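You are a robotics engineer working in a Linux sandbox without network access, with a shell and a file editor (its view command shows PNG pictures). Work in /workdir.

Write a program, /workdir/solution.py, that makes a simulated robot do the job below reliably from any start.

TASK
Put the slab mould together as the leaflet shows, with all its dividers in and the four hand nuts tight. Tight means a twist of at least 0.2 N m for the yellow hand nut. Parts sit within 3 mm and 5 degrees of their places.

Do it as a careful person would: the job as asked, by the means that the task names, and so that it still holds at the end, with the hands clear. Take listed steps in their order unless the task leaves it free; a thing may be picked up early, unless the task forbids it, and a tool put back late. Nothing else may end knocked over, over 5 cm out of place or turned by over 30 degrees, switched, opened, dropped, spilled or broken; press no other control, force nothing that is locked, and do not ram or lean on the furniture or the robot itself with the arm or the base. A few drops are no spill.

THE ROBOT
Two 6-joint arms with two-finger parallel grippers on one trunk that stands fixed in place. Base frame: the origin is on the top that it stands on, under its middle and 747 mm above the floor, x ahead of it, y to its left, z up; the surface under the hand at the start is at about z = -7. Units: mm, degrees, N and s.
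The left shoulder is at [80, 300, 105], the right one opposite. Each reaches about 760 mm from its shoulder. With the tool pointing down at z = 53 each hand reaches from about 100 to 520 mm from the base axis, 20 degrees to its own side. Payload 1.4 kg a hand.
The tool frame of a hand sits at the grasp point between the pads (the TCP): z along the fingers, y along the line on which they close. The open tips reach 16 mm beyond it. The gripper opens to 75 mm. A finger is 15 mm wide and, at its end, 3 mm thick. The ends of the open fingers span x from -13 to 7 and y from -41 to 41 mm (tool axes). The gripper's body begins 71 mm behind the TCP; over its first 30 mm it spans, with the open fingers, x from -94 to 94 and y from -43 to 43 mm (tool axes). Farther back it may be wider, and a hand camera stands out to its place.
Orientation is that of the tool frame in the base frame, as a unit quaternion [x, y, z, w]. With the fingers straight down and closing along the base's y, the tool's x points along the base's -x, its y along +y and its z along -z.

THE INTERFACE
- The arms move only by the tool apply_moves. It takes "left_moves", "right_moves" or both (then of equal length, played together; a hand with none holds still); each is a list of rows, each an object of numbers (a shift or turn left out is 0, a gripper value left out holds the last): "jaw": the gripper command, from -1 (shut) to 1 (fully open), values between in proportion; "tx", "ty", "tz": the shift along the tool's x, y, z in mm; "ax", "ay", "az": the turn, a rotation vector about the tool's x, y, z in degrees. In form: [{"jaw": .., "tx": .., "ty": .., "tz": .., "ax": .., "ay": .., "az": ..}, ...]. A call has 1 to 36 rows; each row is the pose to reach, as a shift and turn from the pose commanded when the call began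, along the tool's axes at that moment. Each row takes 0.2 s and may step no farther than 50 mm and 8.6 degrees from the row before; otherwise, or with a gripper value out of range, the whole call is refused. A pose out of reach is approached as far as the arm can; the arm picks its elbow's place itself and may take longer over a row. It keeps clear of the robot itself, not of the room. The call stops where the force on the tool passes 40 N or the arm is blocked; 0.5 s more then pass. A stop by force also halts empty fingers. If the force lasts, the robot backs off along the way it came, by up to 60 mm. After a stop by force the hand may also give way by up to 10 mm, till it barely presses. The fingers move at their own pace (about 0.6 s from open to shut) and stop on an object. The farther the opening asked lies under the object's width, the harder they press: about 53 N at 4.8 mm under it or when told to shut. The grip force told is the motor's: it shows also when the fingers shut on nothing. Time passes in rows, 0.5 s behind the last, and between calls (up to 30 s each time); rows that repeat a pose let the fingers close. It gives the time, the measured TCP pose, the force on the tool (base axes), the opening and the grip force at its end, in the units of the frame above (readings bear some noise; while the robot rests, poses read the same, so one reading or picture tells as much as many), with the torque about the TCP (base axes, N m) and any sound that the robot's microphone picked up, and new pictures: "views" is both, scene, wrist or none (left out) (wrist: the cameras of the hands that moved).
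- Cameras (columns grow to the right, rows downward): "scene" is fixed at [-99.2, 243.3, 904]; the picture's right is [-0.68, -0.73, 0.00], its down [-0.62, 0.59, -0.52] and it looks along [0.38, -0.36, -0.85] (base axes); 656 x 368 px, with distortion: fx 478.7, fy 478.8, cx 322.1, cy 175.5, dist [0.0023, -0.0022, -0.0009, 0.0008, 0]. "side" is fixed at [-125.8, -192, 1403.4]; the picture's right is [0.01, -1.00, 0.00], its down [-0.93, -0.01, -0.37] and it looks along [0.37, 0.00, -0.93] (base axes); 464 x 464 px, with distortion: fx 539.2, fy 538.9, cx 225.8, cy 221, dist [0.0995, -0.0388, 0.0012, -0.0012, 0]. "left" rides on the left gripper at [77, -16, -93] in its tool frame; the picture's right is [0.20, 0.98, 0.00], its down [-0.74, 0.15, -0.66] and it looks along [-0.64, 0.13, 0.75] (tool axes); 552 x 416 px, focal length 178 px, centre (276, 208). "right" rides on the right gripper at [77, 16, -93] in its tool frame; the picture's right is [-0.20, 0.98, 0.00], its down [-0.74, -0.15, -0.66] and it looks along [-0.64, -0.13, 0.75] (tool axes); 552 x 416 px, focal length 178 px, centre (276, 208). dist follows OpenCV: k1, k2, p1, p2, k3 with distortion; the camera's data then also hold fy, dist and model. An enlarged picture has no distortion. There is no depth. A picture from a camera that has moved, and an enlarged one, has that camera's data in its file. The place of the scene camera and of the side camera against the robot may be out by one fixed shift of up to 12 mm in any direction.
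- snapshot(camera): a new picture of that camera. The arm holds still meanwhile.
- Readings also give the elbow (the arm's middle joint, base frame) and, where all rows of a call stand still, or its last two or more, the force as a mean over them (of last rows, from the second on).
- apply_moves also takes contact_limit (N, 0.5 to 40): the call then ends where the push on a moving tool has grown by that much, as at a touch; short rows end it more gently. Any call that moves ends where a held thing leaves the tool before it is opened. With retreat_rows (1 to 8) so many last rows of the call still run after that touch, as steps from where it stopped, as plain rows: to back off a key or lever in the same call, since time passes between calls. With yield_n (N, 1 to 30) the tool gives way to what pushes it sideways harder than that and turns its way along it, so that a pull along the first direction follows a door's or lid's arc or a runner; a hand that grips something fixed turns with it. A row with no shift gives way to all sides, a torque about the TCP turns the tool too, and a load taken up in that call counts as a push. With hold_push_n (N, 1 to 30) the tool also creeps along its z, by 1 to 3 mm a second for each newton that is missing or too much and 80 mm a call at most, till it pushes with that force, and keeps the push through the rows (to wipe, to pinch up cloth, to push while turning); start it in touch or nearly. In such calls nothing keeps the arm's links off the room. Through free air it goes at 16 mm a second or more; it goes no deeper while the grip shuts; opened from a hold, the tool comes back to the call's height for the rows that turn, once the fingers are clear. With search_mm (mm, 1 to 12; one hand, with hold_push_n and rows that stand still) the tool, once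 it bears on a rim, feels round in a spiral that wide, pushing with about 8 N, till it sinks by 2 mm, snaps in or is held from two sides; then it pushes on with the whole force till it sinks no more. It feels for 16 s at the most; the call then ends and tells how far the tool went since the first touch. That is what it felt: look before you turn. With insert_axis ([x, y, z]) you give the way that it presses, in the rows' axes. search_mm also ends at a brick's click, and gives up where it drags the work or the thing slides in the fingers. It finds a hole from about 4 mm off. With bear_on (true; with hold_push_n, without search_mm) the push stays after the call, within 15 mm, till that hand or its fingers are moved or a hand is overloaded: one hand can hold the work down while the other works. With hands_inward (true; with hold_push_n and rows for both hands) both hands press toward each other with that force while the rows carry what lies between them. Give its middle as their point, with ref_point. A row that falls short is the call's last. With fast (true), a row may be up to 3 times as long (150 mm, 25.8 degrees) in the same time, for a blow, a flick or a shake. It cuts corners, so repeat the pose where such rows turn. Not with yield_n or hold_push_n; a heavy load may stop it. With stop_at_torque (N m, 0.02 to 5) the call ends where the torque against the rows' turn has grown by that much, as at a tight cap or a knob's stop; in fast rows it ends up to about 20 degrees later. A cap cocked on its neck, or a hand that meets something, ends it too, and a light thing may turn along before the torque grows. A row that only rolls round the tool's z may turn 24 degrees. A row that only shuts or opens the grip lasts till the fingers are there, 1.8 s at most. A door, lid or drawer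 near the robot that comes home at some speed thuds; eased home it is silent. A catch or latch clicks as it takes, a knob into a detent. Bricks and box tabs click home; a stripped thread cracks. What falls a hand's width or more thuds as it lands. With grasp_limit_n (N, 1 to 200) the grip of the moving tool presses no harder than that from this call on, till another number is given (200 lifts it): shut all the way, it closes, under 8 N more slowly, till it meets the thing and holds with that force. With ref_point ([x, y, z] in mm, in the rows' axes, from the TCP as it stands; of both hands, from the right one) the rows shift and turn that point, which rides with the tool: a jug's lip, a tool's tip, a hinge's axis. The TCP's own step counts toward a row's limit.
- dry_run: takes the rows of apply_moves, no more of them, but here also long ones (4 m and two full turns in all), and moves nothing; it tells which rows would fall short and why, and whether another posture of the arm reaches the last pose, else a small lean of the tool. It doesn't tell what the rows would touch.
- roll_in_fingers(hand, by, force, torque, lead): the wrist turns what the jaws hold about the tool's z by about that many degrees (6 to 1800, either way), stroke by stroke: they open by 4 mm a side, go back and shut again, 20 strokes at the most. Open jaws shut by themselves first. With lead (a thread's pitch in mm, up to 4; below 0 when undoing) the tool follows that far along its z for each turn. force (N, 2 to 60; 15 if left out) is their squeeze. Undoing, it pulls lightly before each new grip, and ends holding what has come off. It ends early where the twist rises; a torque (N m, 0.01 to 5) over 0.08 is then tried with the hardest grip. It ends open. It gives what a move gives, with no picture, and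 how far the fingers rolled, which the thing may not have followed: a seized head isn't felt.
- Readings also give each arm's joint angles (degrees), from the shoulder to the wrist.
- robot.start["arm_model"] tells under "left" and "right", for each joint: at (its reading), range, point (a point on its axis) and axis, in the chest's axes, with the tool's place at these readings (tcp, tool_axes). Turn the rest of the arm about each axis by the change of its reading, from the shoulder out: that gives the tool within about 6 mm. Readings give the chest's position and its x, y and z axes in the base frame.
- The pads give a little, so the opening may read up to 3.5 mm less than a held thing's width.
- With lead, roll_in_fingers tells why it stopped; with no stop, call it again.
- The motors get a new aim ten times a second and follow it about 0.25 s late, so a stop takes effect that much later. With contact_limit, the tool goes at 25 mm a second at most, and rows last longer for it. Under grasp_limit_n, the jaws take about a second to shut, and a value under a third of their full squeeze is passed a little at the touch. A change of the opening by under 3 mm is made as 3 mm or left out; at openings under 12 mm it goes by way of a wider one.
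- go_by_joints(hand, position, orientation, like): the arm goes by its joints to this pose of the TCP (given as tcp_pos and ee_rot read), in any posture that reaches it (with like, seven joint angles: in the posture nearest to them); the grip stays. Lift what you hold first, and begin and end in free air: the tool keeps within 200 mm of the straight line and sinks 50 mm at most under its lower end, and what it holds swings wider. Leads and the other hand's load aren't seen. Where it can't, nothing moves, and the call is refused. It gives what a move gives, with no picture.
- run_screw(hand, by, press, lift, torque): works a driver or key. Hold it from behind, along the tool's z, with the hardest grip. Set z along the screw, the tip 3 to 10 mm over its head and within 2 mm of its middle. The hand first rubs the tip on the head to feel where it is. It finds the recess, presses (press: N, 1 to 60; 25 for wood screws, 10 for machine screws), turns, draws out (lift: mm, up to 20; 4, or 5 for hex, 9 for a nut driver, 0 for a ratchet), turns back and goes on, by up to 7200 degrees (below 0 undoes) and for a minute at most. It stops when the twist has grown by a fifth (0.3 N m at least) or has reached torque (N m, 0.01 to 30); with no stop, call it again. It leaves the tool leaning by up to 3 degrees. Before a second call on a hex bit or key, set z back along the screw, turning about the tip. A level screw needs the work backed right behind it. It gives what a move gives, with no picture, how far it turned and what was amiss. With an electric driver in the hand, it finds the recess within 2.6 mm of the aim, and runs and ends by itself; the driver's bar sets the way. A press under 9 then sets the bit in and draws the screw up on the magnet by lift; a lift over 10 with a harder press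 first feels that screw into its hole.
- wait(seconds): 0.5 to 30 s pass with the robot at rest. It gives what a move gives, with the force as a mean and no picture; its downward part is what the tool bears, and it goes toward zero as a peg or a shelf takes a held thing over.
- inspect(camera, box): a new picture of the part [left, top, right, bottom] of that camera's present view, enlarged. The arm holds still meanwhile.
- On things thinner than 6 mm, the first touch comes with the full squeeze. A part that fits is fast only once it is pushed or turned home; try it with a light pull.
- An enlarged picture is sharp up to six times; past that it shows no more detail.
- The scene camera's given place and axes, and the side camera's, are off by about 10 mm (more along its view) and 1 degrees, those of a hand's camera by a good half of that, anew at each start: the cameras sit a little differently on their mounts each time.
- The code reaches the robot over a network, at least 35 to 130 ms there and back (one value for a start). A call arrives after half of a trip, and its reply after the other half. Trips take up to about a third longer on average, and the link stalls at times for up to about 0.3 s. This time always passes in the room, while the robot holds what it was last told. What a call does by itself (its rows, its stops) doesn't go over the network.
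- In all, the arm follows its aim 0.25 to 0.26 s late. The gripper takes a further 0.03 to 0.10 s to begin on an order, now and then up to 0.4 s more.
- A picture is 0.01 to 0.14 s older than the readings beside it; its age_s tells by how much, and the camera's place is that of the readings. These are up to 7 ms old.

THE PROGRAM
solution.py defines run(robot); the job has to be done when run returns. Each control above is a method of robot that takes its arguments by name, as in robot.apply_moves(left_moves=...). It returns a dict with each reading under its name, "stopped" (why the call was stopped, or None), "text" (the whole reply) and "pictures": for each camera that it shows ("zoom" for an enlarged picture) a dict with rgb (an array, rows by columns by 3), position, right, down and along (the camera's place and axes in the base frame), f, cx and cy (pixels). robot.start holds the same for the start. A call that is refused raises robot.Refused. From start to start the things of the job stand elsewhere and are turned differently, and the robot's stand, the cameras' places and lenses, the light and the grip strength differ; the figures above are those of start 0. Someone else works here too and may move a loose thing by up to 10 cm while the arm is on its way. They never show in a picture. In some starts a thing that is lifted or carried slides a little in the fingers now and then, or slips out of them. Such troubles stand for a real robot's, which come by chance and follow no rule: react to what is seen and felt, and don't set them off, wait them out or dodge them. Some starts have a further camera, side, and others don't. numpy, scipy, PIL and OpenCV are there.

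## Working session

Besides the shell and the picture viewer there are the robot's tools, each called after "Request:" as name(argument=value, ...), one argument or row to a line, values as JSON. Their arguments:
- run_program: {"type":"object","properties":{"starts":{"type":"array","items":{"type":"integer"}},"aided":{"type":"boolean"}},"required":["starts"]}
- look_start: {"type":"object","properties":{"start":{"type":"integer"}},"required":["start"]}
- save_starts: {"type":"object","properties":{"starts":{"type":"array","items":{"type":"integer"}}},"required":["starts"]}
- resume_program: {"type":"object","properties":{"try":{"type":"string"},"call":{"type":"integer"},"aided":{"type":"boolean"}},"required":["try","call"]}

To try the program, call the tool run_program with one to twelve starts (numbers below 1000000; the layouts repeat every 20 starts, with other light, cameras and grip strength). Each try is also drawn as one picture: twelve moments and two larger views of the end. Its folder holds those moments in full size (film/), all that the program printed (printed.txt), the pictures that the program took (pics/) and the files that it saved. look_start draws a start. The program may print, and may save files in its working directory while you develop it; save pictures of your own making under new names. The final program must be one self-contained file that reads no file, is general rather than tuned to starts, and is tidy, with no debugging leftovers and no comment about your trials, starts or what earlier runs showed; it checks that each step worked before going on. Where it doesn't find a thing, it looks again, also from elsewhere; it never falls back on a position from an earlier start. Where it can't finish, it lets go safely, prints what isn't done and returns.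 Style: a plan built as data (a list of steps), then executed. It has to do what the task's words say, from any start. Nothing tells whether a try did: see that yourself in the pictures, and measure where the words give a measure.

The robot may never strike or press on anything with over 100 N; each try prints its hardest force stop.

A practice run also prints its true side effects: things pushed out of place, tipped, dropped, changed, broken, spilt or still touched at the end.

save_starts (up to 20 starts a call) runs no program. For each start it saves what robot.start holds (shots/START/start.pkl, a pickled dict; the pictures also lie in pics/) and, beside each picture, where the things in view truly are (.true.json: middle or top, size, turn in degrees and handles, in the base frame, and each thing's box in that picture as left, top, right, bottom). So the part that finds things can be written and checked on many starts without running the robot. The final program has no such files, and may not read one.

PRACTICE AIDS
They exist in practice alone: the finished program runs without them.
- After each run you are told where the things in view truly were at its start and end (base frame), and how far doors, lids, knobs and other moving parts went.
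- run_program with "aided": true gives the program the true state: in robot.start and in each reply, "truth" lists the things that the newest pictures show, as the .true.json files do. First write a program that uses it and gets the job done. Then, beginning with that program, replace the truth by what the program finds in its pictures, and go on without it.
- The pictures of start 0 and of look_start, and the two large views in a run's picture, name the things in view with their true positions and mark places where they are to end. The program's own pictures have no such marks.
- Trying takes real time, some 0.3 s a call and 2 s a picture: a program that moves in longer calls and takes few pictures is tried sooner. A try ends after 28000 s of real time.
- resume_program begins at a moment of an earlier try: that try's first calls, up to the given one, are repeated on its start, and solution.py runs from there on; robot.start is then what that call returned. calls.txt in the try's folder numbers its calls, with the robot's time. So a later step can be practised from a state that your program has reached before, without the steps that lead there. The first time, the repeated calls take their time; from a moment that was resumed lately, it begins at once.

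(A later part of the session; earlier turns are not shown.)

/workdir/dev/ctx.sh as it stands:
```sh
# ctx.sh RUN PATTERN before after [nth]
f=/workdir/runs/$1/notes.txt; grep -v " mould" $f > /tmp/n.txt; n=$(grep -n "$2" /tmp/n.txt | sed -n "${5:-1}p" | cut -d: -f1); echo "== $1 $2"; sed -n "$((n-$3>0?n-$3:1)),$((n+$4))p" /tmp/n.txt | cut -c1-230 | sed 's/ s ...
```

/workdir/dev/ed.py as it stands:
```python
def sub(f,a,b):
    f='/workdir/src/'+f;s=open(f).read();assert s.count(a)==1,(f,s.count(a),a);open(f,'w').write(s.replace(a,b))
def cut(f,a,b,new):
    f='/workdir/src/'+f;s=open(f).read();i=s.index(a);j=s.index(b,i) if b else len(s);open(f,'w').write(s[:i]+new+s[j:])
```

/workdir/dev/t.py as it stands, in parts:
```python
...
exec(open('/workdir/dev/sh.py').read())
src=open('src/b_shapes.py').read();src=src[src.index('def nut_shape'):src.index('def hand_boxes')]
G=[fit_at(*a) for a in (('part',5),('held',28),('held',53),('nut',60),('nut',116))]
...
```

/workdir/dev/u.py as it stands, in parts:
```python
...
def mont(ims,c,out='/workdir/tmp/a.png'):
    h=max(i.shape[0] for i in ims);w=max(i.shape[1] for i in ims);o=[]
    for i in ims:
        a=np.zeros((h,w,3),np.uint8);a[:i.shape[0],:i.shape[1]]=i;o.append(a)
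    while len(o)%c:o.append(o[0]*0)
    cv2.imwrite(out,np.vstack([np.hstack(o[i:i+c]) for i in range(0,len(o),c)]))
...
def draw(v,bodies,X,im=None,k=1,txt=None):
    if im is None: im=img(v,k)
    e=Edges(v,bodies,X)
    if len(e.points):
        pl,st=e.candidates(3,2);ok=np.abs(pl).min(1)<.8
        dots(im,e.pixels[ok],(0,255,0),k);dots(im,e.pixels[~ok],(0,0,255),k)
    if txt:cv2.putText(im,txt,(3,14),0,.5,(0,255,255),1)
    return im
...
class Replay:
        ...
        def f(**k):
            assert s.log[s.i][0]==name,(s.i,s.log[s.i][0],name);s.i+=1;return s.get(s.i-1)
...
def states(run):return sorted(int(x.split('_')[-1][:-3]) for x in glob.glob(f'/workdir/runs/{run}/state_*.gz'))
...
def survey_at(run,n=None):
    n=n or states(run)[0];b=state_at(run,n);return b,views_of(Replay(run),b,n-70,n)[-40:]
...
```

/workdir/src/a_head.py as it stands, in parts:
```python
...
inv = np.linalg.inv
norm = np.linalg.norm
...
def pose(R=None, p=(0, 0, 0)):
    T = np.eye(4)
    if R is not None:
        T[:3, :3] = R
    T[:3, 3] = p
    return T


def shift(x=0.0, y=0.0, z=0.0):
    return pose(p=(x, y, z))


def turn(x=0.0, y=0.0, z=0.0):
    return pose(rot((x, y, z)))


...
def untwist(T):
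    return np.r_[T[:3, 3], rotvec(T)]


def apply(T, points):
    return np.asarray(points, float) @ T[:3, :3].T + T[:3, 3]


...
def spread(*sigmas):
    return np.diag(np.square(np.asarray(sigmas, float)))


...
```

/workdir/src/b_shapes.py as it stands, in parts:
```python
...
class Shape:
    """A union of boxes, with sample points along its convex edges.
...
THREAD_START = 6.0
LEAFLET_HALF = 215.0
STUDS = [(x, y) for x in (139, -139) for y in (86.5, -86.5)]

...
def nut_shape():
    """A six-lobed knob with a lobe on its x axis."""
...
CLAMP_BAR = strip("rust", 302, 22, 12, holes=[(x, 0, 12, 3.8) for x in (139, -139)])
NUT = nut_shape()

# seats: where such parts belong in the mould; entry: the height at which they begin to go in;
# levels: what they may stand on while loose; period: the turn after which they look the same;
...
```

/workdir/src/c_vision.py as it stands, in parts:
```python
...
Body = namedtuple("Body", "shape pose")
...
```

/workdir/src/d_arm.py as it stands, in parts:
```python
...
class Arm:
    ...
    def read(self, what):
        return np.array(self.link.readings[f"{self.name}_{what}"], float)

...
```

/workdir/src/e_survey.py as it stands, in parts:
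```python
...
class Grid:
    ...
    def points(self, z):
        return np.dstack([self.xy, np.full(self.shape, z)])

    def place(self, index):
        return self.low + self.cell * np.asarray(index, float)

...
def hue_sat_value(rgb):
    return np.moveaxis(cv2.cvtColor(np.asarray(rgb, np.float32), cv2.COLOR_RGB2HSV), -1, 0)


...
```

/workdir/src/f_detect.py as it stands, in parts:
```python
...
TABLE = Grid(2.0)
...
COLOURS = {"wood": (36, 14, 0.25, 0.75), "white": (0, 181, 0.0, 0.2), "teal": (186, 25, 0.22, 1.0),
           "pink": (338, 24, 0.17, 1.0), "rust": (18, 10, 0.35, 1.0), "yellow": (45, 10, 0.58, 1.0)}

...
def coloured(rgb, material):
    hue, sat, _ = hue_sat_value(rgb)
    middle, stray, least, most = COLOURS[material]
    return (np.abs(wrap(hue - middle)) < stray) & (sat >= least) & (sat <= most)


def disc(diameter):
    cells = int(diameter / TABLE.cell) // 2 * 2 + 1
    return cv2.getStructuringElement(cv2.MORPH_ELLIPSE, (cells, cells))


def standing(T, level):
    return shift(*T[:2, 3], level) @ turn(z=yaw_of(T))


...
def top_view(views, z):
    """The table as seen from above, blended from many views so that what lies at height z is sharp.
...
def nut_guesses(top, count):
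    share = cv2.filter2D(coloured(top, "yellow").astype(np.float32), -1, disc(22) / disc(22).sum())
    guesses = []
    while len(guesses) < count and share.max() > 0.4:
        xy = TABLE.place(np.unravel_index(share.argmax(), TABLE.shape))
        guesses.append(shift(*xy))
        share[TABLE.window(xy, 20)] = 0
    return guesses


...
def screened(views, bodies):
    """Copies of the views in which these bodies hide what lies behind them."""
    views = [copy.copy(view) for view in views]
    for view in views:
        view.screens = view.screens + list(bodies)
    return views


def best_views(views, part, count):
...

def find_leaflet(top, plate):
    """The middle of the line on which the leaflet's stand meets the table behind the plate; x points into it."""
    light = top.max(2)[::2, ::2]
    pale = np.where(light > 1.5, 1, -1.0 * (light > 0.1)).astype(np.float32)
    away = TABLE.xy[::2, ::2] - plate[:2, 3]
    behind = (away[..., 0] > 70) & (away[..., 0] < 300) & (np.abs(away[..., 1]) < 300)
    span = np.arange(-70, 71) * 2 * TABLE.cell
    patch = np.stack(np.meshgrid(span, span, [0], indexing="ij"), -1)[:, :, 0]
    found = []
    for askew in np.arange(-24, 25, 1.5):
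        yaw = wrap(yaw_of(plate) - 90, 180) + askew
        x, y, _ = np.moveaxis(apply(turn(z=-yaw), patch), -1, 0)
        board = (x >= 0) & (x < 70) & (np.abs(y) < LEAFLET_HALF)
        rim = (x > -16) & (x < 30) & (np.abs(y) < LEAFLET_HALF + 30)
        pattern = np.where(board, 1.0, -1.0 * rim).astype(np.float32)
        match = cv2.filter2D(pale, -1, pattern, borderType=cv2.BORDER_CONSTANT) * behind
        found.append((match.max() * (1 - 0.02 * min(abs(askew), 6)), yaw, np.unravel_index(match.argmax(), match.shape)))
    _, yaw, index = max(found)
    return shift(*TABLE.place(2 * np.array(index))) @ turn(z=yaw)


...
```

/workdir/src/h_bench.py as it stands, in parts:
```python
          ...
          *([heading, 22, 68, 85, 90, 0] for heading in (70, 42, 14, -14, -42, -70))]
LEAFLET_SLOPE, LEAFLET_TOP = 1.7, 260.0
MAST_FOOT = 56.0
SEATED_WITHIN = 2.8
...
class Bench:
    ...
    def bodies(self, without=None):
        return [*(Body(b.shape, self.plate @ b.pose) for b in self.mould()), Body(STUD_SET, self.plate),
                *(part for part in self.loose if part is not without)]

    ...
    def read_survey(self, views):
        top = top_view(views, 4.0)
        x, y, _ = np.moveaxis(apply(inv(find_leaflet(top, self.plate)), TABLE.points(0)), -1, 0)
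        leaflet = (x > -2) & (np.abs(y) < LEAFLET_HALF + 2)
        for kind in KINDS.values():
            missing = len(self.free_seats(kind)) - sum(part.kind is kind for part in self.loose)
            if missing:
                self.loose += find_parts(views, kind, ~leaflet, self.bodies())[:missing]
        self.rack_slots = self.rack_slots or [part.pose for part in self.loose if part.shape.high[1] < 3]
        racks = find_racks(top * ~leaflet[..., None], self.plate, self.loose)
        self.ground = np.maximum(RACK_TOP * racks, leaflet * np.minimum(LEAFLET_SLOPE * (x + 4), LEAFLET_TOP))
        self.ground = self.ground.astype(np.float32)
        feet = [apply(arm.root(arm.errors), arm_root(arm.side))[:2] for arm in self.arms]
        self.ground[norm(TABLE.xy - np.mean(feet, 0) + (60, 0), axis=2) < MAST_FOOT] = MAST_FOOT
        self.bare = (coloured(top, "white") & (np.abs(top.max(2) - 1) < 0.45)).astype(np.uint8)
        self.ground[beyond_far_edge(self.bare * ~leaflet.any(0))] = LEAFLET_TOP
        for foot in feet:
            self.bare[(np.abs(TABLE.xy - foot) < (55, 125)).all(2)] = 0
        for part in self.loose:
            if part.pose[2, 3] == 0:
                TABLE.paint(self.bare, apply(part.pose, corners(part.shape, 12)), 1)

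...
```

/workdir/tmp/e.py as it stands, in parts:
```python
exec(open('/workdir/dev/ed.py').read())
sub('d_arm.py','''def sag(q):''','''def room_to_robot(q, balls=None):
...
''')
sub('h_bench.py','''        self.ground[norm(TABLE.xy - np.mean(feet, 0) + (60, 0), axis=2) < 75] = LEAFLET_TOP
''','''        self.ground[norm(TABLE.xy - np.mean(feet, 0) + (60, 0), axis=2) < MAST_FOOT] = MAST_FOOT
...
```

View /workdir/tmp/a.png

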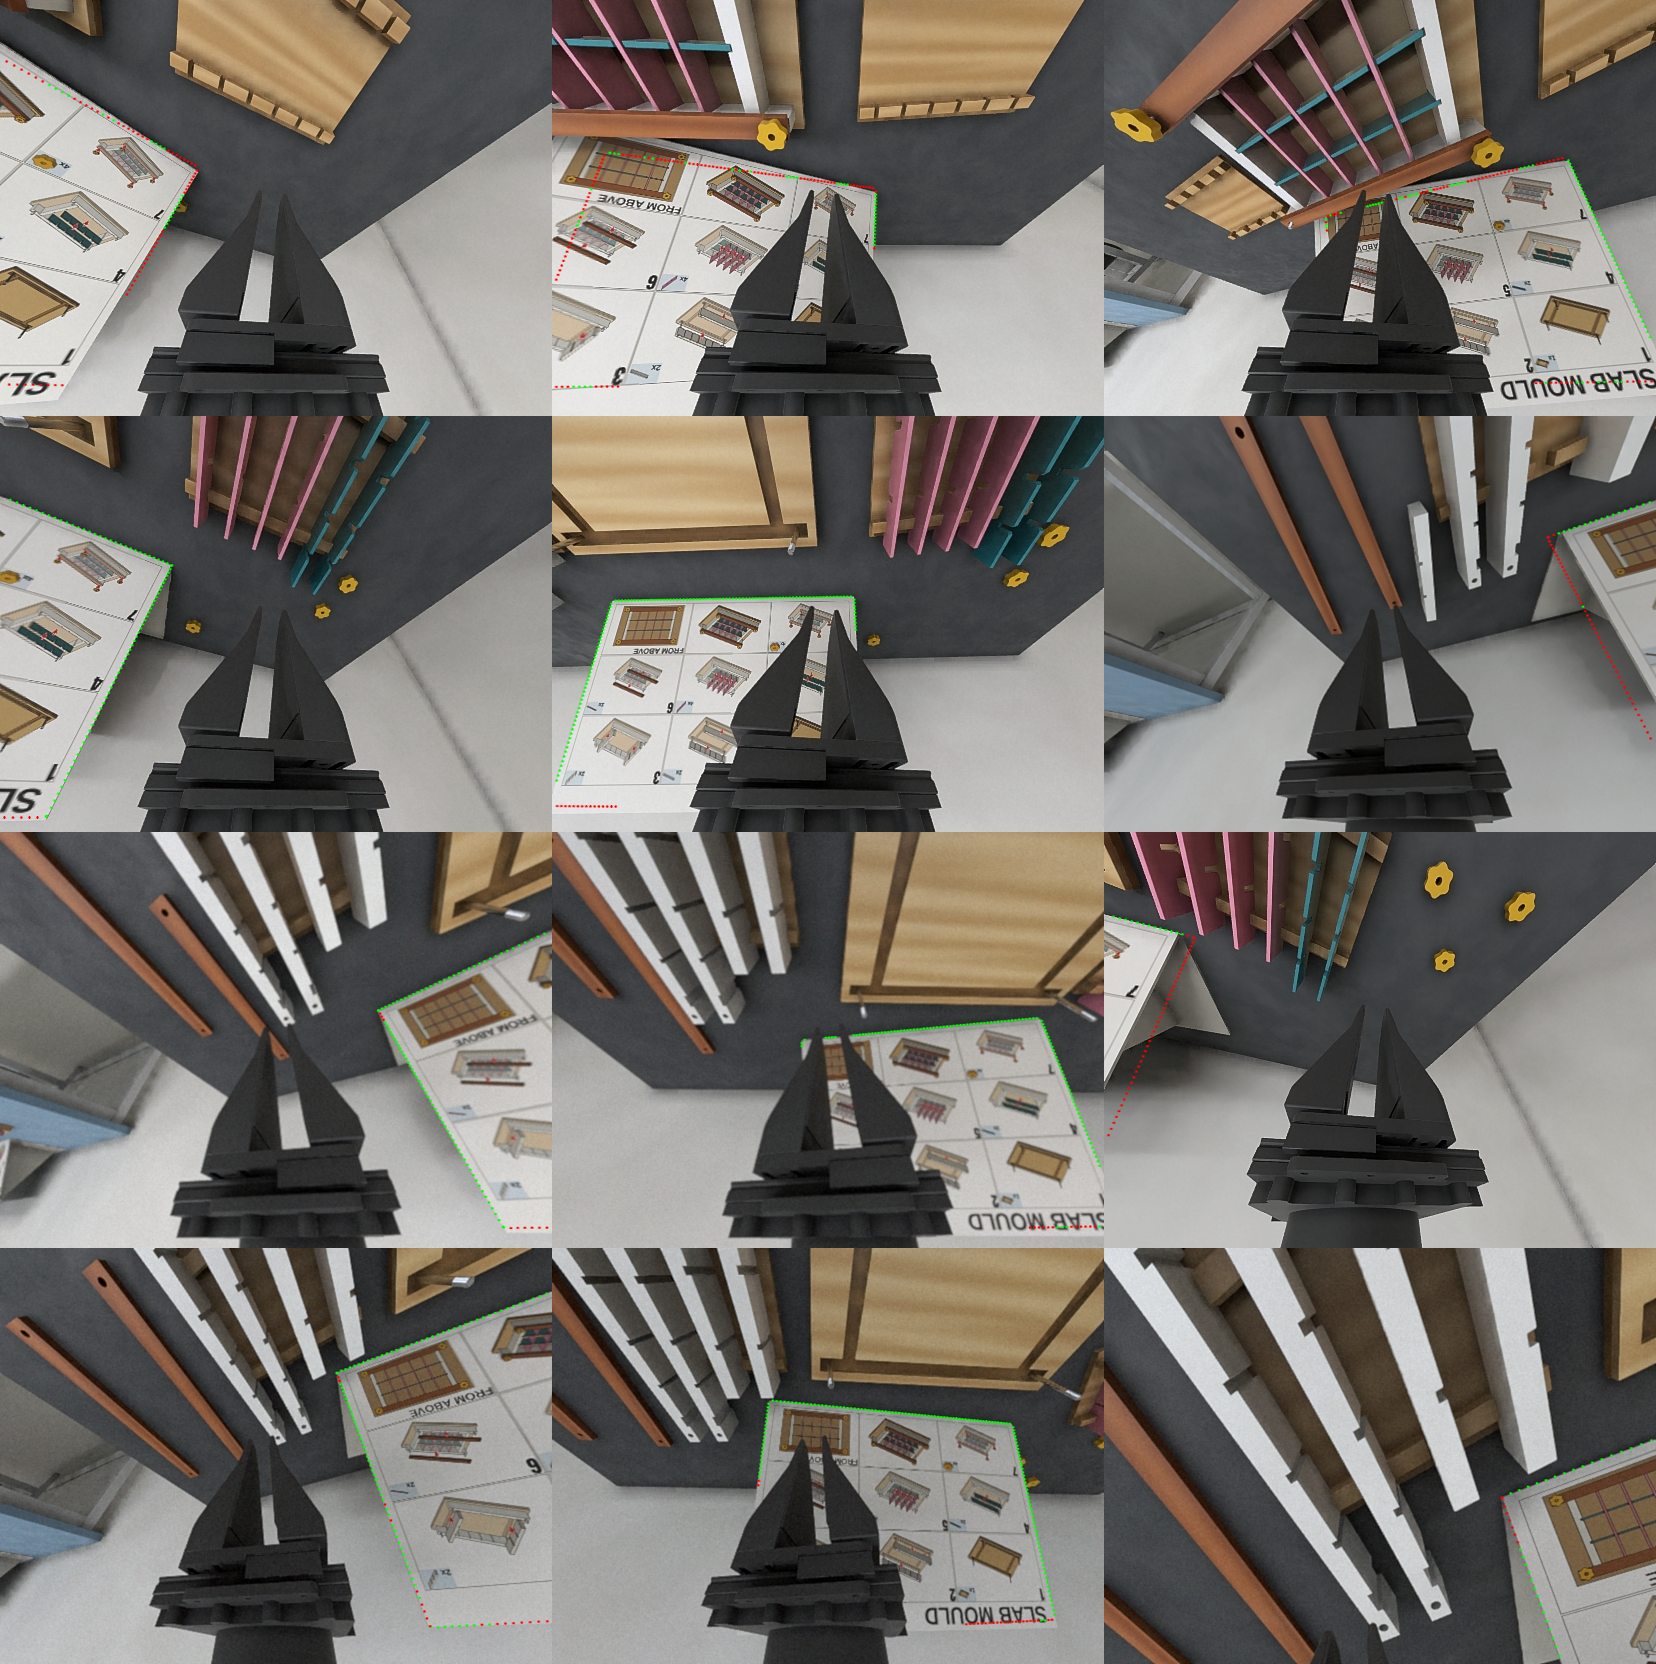

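```bash
cd /workdir && cat > tmp/e1.py <<'E'
exec(open('/workdir/dev/ed.py').read())
sub('b_shapes.py','LEAFLET_HALF = 215.0\n','LEAFLET_HALF, LEAFLET_SLOPE, LEAFLET_TOP = 215.0, 1.7, 270.0\n')
sub('h_bench.py','LEAFLET_SLOPE, LEAFLET_TOP = 1.7, 260.0\n','')
sub('b_shapes.py','NUT = nut_shape()\n','''NUT = nut_shape()
LEAFLET = Shape("white", [[(0, 310), (-LEAFLET_HALF, LEAFLET_HALF), (-3, 0)]], step=6)
''')
sub('f_detect.py','def find_leaflet(top, plate):','def find_leaflet(views, top, plate):')
sub('f_detect.py','''    return shift(*TABLE.place(2 * np.array(index))) @ turn(z=yaw)
''','''    guess = shift(*TABLE.place(2 * np.array(index))) @ turn(z=yaw)
    board = Body(LEAFLET, shift(z=3) @ turn(y=-np.degrees(np.arctan(LEAFLET_SLOPE))))
    views = best_views(views, Body(LEAFLET, guess @ board.pose), 3)
    fit = max((fit_pose(views, [board], guess @ shift(x) @ turn(z=yaw), spread(15, 12, 1, 0.3, 0.5, 4), len(views))
               for x in (0, -50) for yaw in (0, -12, 12)), key=lambda fit: fit.count)
    return standing(fit.pose, 0) if fit.support > 0.5 else guess
''')
sub('h_bench.py','''        x, y, _ = np.moveaxis(apply(inv(find_leaflet(top, self.plate)), TABLE.points(0)), -1, 0)
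''','''        foot_line = find_leaflet(screened(views, self.bodies()), top, self.plate)
        x, y, _ = np.moveaxis(apply(inv(foot_line), TABLE.points(0)), -1, 0)
''')
E
python3 tmp/e1.py; cat > tmp/t1.py <<'E'
exec(open('/workdir/dev/u.py').read())
_fp=fit_pose;FF=[]
def fit_pose(*a,**k):f=_fp(*a,**k);FF.append(f);return f
for run,n in [('021_start63',1172),('021_start63',1108),('021_start68',1122)]+[(r[5:],None) for r in sorted(glob.glob('runs/021*')+glob.glob('runs/018*'))]:
    if states(run):
        b,V=survey_at(run,n);FF.clear();top=top_view(V,4.);t=time.time();L=find_leaflet(screened(V,b.bodies()[:len(b.seated)+2]),top,b.plate);f=max(FF,key=lambda f:f.count)
        top=top_view(V,13.);h,s,v=hue_sat_value(top);o=[]
        for p in b.loose:
            if p.shape is NUT:
                r=norm(TABLE.xy-p.pose[:2,3],axis=2);m=(r>5)&(r<10);o.append(f'{np.median(h[m]):.0f}/{np.median(s[m]):.2f}/{np.median(v[m]):.1f}')
        m=(np.abs(apply(inv(b.plate),TABLE.points(0))[...,:2])<(100,70)).all(2)
        print(run,untwist(inv(b.plate@turn(z=-90))@L)[[0,1,5]],round(f.support,2),f.count,*o,'wood',np.percentile(h[m],[50,95]).round(),np.percentile(s[m],[50,95]))
E
python3 tmp/t1.py
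```

```text
021_start63 [168.77  80.17 -15.45] 0.64 191 41/0.45/2.0 wood [ 23. 352.] [0.25 0.51]
021_start63 [169.62  76.09 -13.69] 0.55 166 41/0.53/2.0 wood [ 26. 352.] [0.26 0.52]
021_start68 [203.55  -9.11  -2.35] 0.82 259 44/0.77/3.0 207/0.08/1.1 46/0.67/3.2 wood [ 25. 352.] [0.25 0.46]
018_start41 [204.55  52.08  -1.13] 0.64 210 45/0.76/3.1 44/0.77/2.9 44/0.77/3.1 44/0.74/2.9 wood [37. 38.] [0.36 0.42]
018_start43 [197.92   2.1   -0.58] 0.72 232 45/0.72/3.0 45/0.75/3.0 44/0.79/2.7 45/0.77/3.0 wood [37. 38.] [0.37 0.43]
018_start47 [206.2  -51.19   0.92] 0.73 221 46/0.71/2.8 46/0.67/2.8 45/0.72/2.9 45/0.73/3.1 wood [36. 37.] [0.36 0.42]
018_start49 [ 215.18 -103.79    1.24] 0.81 239 44/0.76/3.0 44/0.77/3.0 43/0.78/3.2 45/0.75/3.0 wood [37. 37.] [0.37 0.43]
018_start50 [174.3  -16.3    8.06] 0.78 221 46/0.73/2.8 44/0.77/3.0 48/0.67/2.8 45/0.75/2.9 wood [37. 38.] [0.37 0.42]
018_start51 [193.73   5.78   1.35] 0.89 303 44/0.77/3.1 45/0.74/2.9 45/0.75/3.1 45/0.74/2.9 wood [37. 39.] [0.37 0.42]
018_start53 [188.51 -34.34   2.96] 0.87 292 46/0.73/2.8 46/0.73/2.8 45/0.71/3.2 44/0.73/2.9 wood [36. 37.] [0.36 0.42]
018_start59 [203.34   5.25  -0.56] 0.71 209 45/0.74/3.0 45/0.74/3.1 45/0.74/2.9 45/0.72/3.1 wood [37. 38.] [0.36 0.42]
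021_start60 [225.66 -35.7    1.37] 0.73 241 46/0.68/3.5 45/0.71/3.2 46/0.71/2.9 43/0.74/2.7 wood [37. 38.] [0.36 0.42]
021_start61 [204.7   54.72  -0.71] 0.61 182 48/0.67/2.6 48/0.69/2.8 44/0.76/2.9 47/0.72/2.7 wood [37. 40.] [0.34 0.4 ]
021_start62 [162.62 -13.19  -3.96] 0.86 273 46/0.75/2.9 44/0.75/3.0 45/0.75/2.8 45/0.75/2.9 wood [37. 39.] [0.37 0.43]
021_start63 [197.12   1.7   -0.72] 0.8 235 46/0.70/2.8 46/0.72/2.8 46/0.73/2.8 43/0.74/2.5 wood [37. 38.] [0.36 0.42]
021_start64 [201.61  -3.91   0.65] 0.72 288 47/0.72/2.8 47/0.70/2.9 43/0.76/3.4 45/0.73/2.8 wood [36. 37.] [0.35 0.41]
021_start65 [210.27 -18.76   1.94] 0.63 220 44/0.77/3.3 44/0.75/3.0 45/0.73/3.2 44/0.73/3.0 wood [37. 38.] [0.36 0.42]
021_start66 [201.96 -30.35   2.6 ] 0.75 212 44/0.76/2.8 44/0.77/3.0 43/0.75/2.9 43/0.77/3.3 wood [37. 38.] [0.37 0.43]
021_start68 [202.77  -9.7   -1.06] 0.78 275 44/0.76/2.9 45/0.74/2.9 45/0.75/2.9 45/0.69/3.3 wood [37. 38.] [0.36 0.42]
021_start72 [207.43 -46.66   1.03] 0.76 268 50/0.68/2.6 44/0.75/3.1 49/0.68/2.6 wood [37. 38.] [0.36 0.42]
021_start73 [187.54 -32.12   2.89] 0.83 290 46/0.73/2.8 46/0.72/2.8 45/0.72/3.3 43/0.69/3.0 wood [37. 37.] [0.37 0.42]
021_start78 [204.37   1.93   0.32] 0.65 250 44/0.74/3.0 44/0.77/3.1 48/0.60/2.9 44/0.78/3.2 wood [36. 37.] [0.36 0.41]
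```

```bash
cd /workdir && cat > tmp/e1.py <<'E'
exec(open('/workdir/dev/ed.py').read())
sub('f_detect.py','''"yellow": (45, 10, 0.58, 1.0)}''','''"yellow": (45, 10, 0.58, 1.0),
           "glaring yellow": (52, 8, 0.38, 1.0)}''')
sub('f_detect.py','''    share = cv2.filter2D(coloured(top, "yellow").astype(np.float32), -1, disc(22) / disc(22).sum())
''','''    yellow = coloured(top, "yellow") | coloured(top, "glaring yellow")
    share = cv2.filter2D(yellow.astype(np.float32), -1, disc(22) / disc(22).sum())
''')
E
python3 tmp/e1.py; cat > tmp/t1.py <<'E'
exec(open('/workdir/dev/u.py').read())
board = Body(LEAFLET, shift(z=3) @ turn(y=-np.degrees(np.arctan(LEAFLET_SLOPE))))
_fp=fit_pose;FF=[]
def fit_pose(*a,**k):f=_fp(*a,**k);FF.append((f,a[0]));return f
ims=[]
for run in ('021_start60','021_start61'):
    b,V=survey_at(run);FF.clear();L=find_leaflet(screened(V,b.bodies()[:2]),top_view(V,4.),b.plate);f,W=max(FF,key=lambda f:f[0].count)
    for g,_ in FF:print(untwist(g.pose),g.count)
    ims+=[draw(v,[board],f.pose) for v in W]
mont(ims,3)
b,V=survey_at('021_start72');b.loose=[];b.read_survey(V);print([p.pose[:2,3].round() for p in b.loose if p.shape is NUT],len(b.loose))
E
python3 tmp/t1.py
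```

```text
[ 526.25 -229.26   -2.37   -0.13    0.14   -0.11] 241
[ 505.51 -239.77   -1.36   -0.03    1.36    3.33] 141
[ 505.67 -239.99   -1.4     0.02    1.4     3.45] 140
[ 463.71 -198.53   -0.19    0.46   -1.48    2.95] 134
[ 504.93 -237.86   -1.65   -0.54    0.75    2.47] 135
[ 463.62 -198.8    -0.05    0.47   -1.26    2.97] 126
[523.89 129.56  -2.16   0.31   0.37  -0.76] 182
[529.03 137.54  -1.95  -0.72   0.89  -3.8 ] 176
[521.47 136.94   1.22  -0.27  -0.1   -1.18] 175
[470.82 115.55   0.02  -0.34  -0.13  -2.63] 82
[470.87 115.61   0.    -0.35  -0.09  -2.64] 84
[497.67 139.61   0.34  -0.04   0.05  13.57] 63
[array([330., 366.]), array([537., 180.]), array([514., 339.]), array([104., 142.])] 16
```

View /workdir/tmp/a.png

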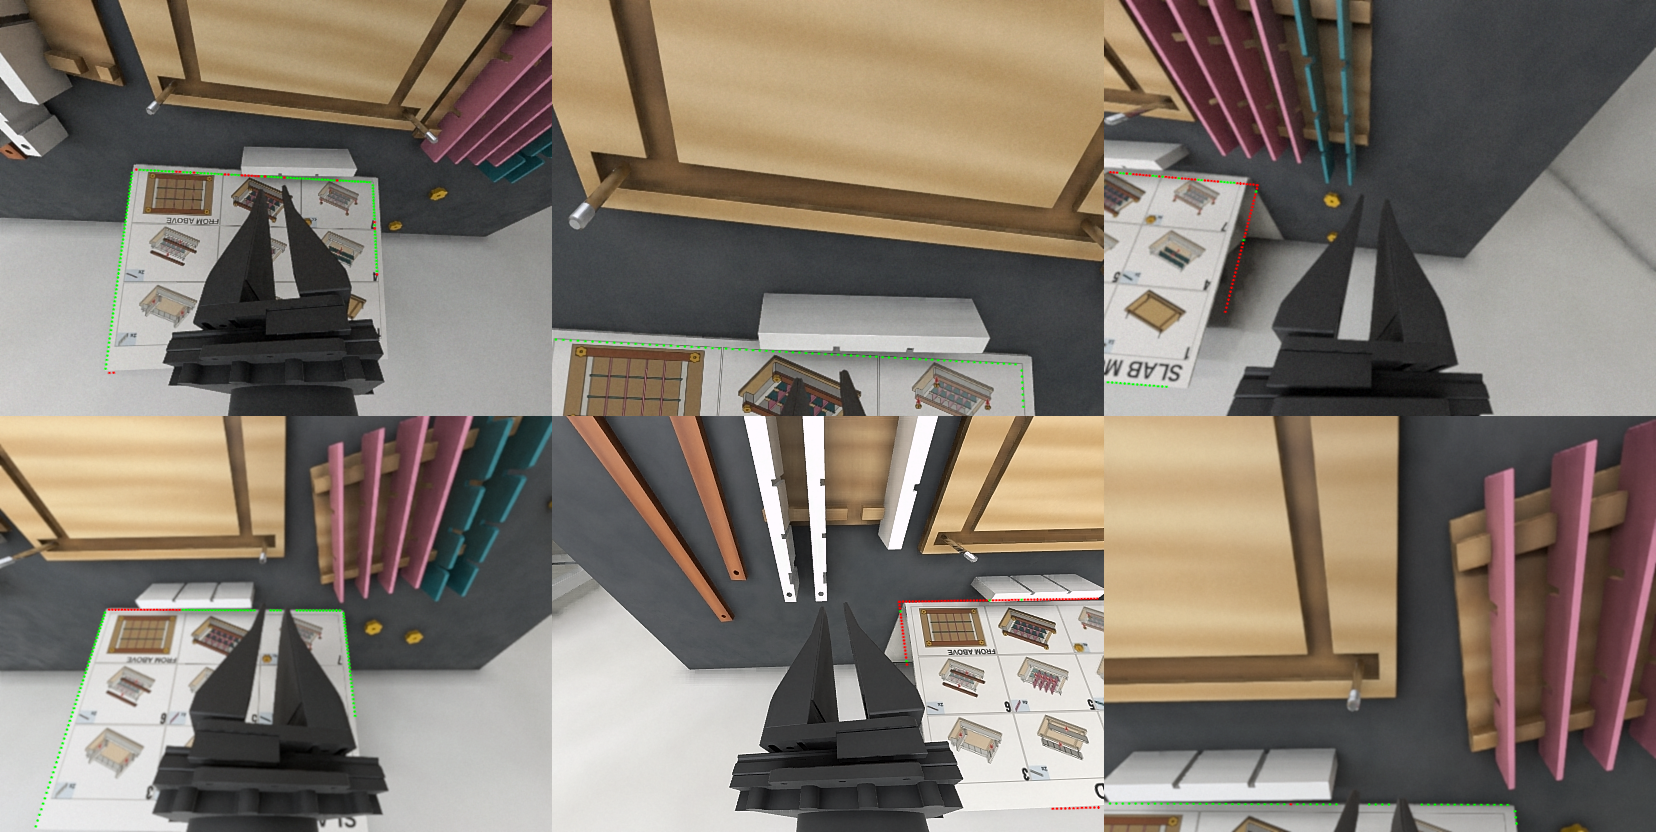

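```bash
cd /workdir && cat > tmp/e1.py <<'E'
exec(open('/workdir/dev/ed.py').read())
sub('f_detect.py','''    views = best_views(views, Body(LEAFLET, guess @ board.pose), 3)
''','''    views = screened(best_views(views, Body(LEAFLET, guess @ board.pose), 3), [])
    for view in views:
        view.rgb = cv2.morphologyEx(view.rgb, cv2.MORPH_CLOSE, np.ones((5, 5)))
''')
E
python3 tmp/e1.py; cat > tmp/t1.py <<'E'
exec(open('/workdir/dev/u.py').read())
_fp=fit_pose;FF=[]
def fit_pose(*a,**k):f=_fp(*a,**k);FF.append((f,a[2]));return f
for run,n in [('021_start63',1172)]+[(r[5:],None) for r in sorted(glob.glob('runs/021*')+glob.glob('runs/018*'))]:
    if states(run):
        b,V=survey_at(run,n);FF.clear();top=top_view(V,4.);t=time.time();L=find_leaflet(screened(V,b.bodies()[:len(b.seated)+2]),top,b.plate);f=max(FF,key=lambda f:f[0].count)[0]
        print(run,untwist(inv(FF[0][1])@L)[[0,1,5]],round(f.support,2),f.count)
E
python3 tmp/t1.py; bash dev/ctx.sh 021_start78 "can't reach" 5 30 | cut -c1-170;  bash dev/ctx.sh 021_start68 "can't reach" 5 4
```

```text
021_start63 [-80.07  19.55 -15.79] 0.7 206
018_start41 [-0.  0. -0.] 0.5 162
018_start43 [ 1.75 -6.08  0.94] 0.72 232
018_start47 [  4.49 -12.1    0.92] 0.72 217
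018_start49 [ 3.16 -9.35  1.24] 0.81 239
018_start50 [2.43 5.51 0.58] 0.78 221
018_start51 [ 5.33 -9.23  1.35] 0.86 293
018_start53 [ 2.72  3.06 -0.06] 0.87 292
018_start59 [ 0.48  7.17 -0.58] 0.69 204
021_start60 [ 8.3  -0.59  0.15] 0.55 184
021_start61 [ 0.2  -3.44 -0.27] 0.51 152
021_start62 [ 0.98 10.33 -1.1 ] 0.85 271
021_start63 [ 2.37 -5.72 -0.71] 0.8 236
021_start64 [ 0.48 -8.84  0.45] 0.75 293
021_start65 [ 1.52 -9.14  1.96] 0.6 210
021_start66 [ 2.75  6.95 -0.44] 0.69 194
021_start68 [ 2.62  6.35 -1.12] 0.73 257
021_start72 [ 3.28 -9.62 -0.51] 0.64 228
021_start73 [ 3.09  3.09 -0.11] 0.83 290
021_start78 [ 2.33 11.52 -1.58] 0.65 250
== 021_start78 can't reach
1025 sight sup 0.94 n 231 [-0.28 0.2 -0.33 -0.8 -0.31 1.36]
1025 left [-0.28 0.2 -0.33 -0.28 0.2 -0.33]
1025 === STATE put in hand nut 2 952.2
1025 hop hand nut left [ -1.02 1.77 18.42 -3.67 -6.35 -59.92] 2 [256.89 114.38 72. ]
1028 part sup 0.96 n 194 [ 2.11 3.15 4.2 -0.02 -0.38 -0.13]
1028 ! TROUBLE 957.6 the left arm can't reach there
1094 ! in seat hand nut 2 0.2 70 [ 1.43 -1.13 -3.73 1.42 4.58 -3.11]
1094 ! in seat hand nut 3 0.19 65 [ 0.07 0.01 -10.96 1.06 -2.23 0.38]
1094 hop hand nut left [ -2.97 0. 19.15 0. -15. 0. ] 3 [428.09 108.11 72. ]
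1097 part sup 0.98 n 199 [ 2.21 0.75 1.98 0.1 -0.3 0.26]
1102 gripped 24.2 [ 1.13 0. 2.48 0. -0.33 0. ]
1112 sight sup 0.94 n 204 [-0.13 0.16 0.27 -0. 0.8 -0.02]
1112 held 0.94 [ 0.99 0.16 2.76 -0. 0.47 -0.02]
1122 sight sup 0.87 n 162 [-0.02 0.14 0.04 -0.03 -0.08 -0.03]
1122 held 0.87 [ 0.97 0.14 2.8 -0.03 0.39 -0.03]
1122 lined up [-0.02 -0.55 13.31 -0.02 -0.55 13.31]
1123 at mouth [-1.14 0.29 -2.62 -1.14 0.29 -2.62] [ 1.7 -1.3 2.8]
1124 ! turned 210 6.38 [2.03 0.14 5.47] 0.09
1135 sight sup 0.95 n 343 [-0.04 -0.16 -0.54 0.02 0.55 0.59]
1135 left [-0.04 -0.16 -0.54 -0.04 -0.16 -0.54]
1135 === STATE put in hand nut 3 1068.8
1135 hop hand nut left [ -2.27 -3.93 19.61 15.69 -27.18 58.57] 2 [255.96 114.05 72. ]
1138 part sup 1.00 n 206 [ 0.14 5.95 1.87 0.28 -0.08 -0.32]
1138 ! TROUBLE 1076.6 the left arm can't reach there
1204 ! in seat hand nut 2 0.17 56 [-1.37 -0.86 0.81 2.06 -1.84 4.94]
1204 hop hand nut left [ -4.54 0. 19.61 0. -30. 0. ] None [200. 400. 0.]
1207 part sup 1.00 n 205 [ 0.64 3.8 2.08 -0.05 -0.4 0.47]
1207 ! TROUBLE 1154.2 the left arm can't reach there
1273 ! in seat hand nut 2 0.19 84 [ 0.73 -0.04 -0.96 2.42 2.1 9.31]
1273 hop hand nut left [ -4.54 0. 19.61 0. -30. 0. ] 2 [255.46 114.07 72. ]
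1276 part sup 0.99 n 201 [ 3.46 3.69 3.82 -0.03 -0.54 2.04]
1276 ! TROUBLE 1231.3 the left arm can't reach there
1342 ! in seat hand nut 2 0.19 59 [-1.32 -0.65 5.31 3.14 -3.61 -6.45]
1342 hop hand nut left [ -4.54 0. 19.61 0. -30. 0. ] 2 [256.41 114.07 72. ]
1345 part sup 0.98 n 199 [ 4.46 3.11 3.6 -0.02 -0.49 0.64]
1345 ! TROUBLE 1307.8 the left arm can't reach there
== 021_start68 can't reach
703 sight sup 0.84 n 296 [-0.96 0.06 -0.23 -0.16 0.24 0.09]
703 left [-0.96 0.19 -0.58 -0.96 -0.07 0.11]
703 === STATE put in short divider 2 667.2
703 hop short divider right [ 2. -0. 40.02 34.35 -0. 176.69] 3 [ 308.9 -183.72 20. ]
707 part sup 0.92 n 271 [-6.17 -1.07 -1.94 -0.16 0.36 -0.16]
707 ! TROUBLE 681.7 the right arm can't reach there
771 ! in seat short divider 1 0.1 71 [ 0.18 -0.22 13.74 -0.35 -7.32 -0.03]
771 ! in seat short divider 3 0.13 95 [ 0.85 -1.67 23.3 1.11 0.15 -0.05]
771 hop short divider right [ 50. -0. 39.65 23.49 -0. 178.46] 1 [ 307.6 -140.05 20. ]
774 part sup 0.97 n 112 [-1.06 -1.35 -0.66 -0.24 0.18 0.07]
```

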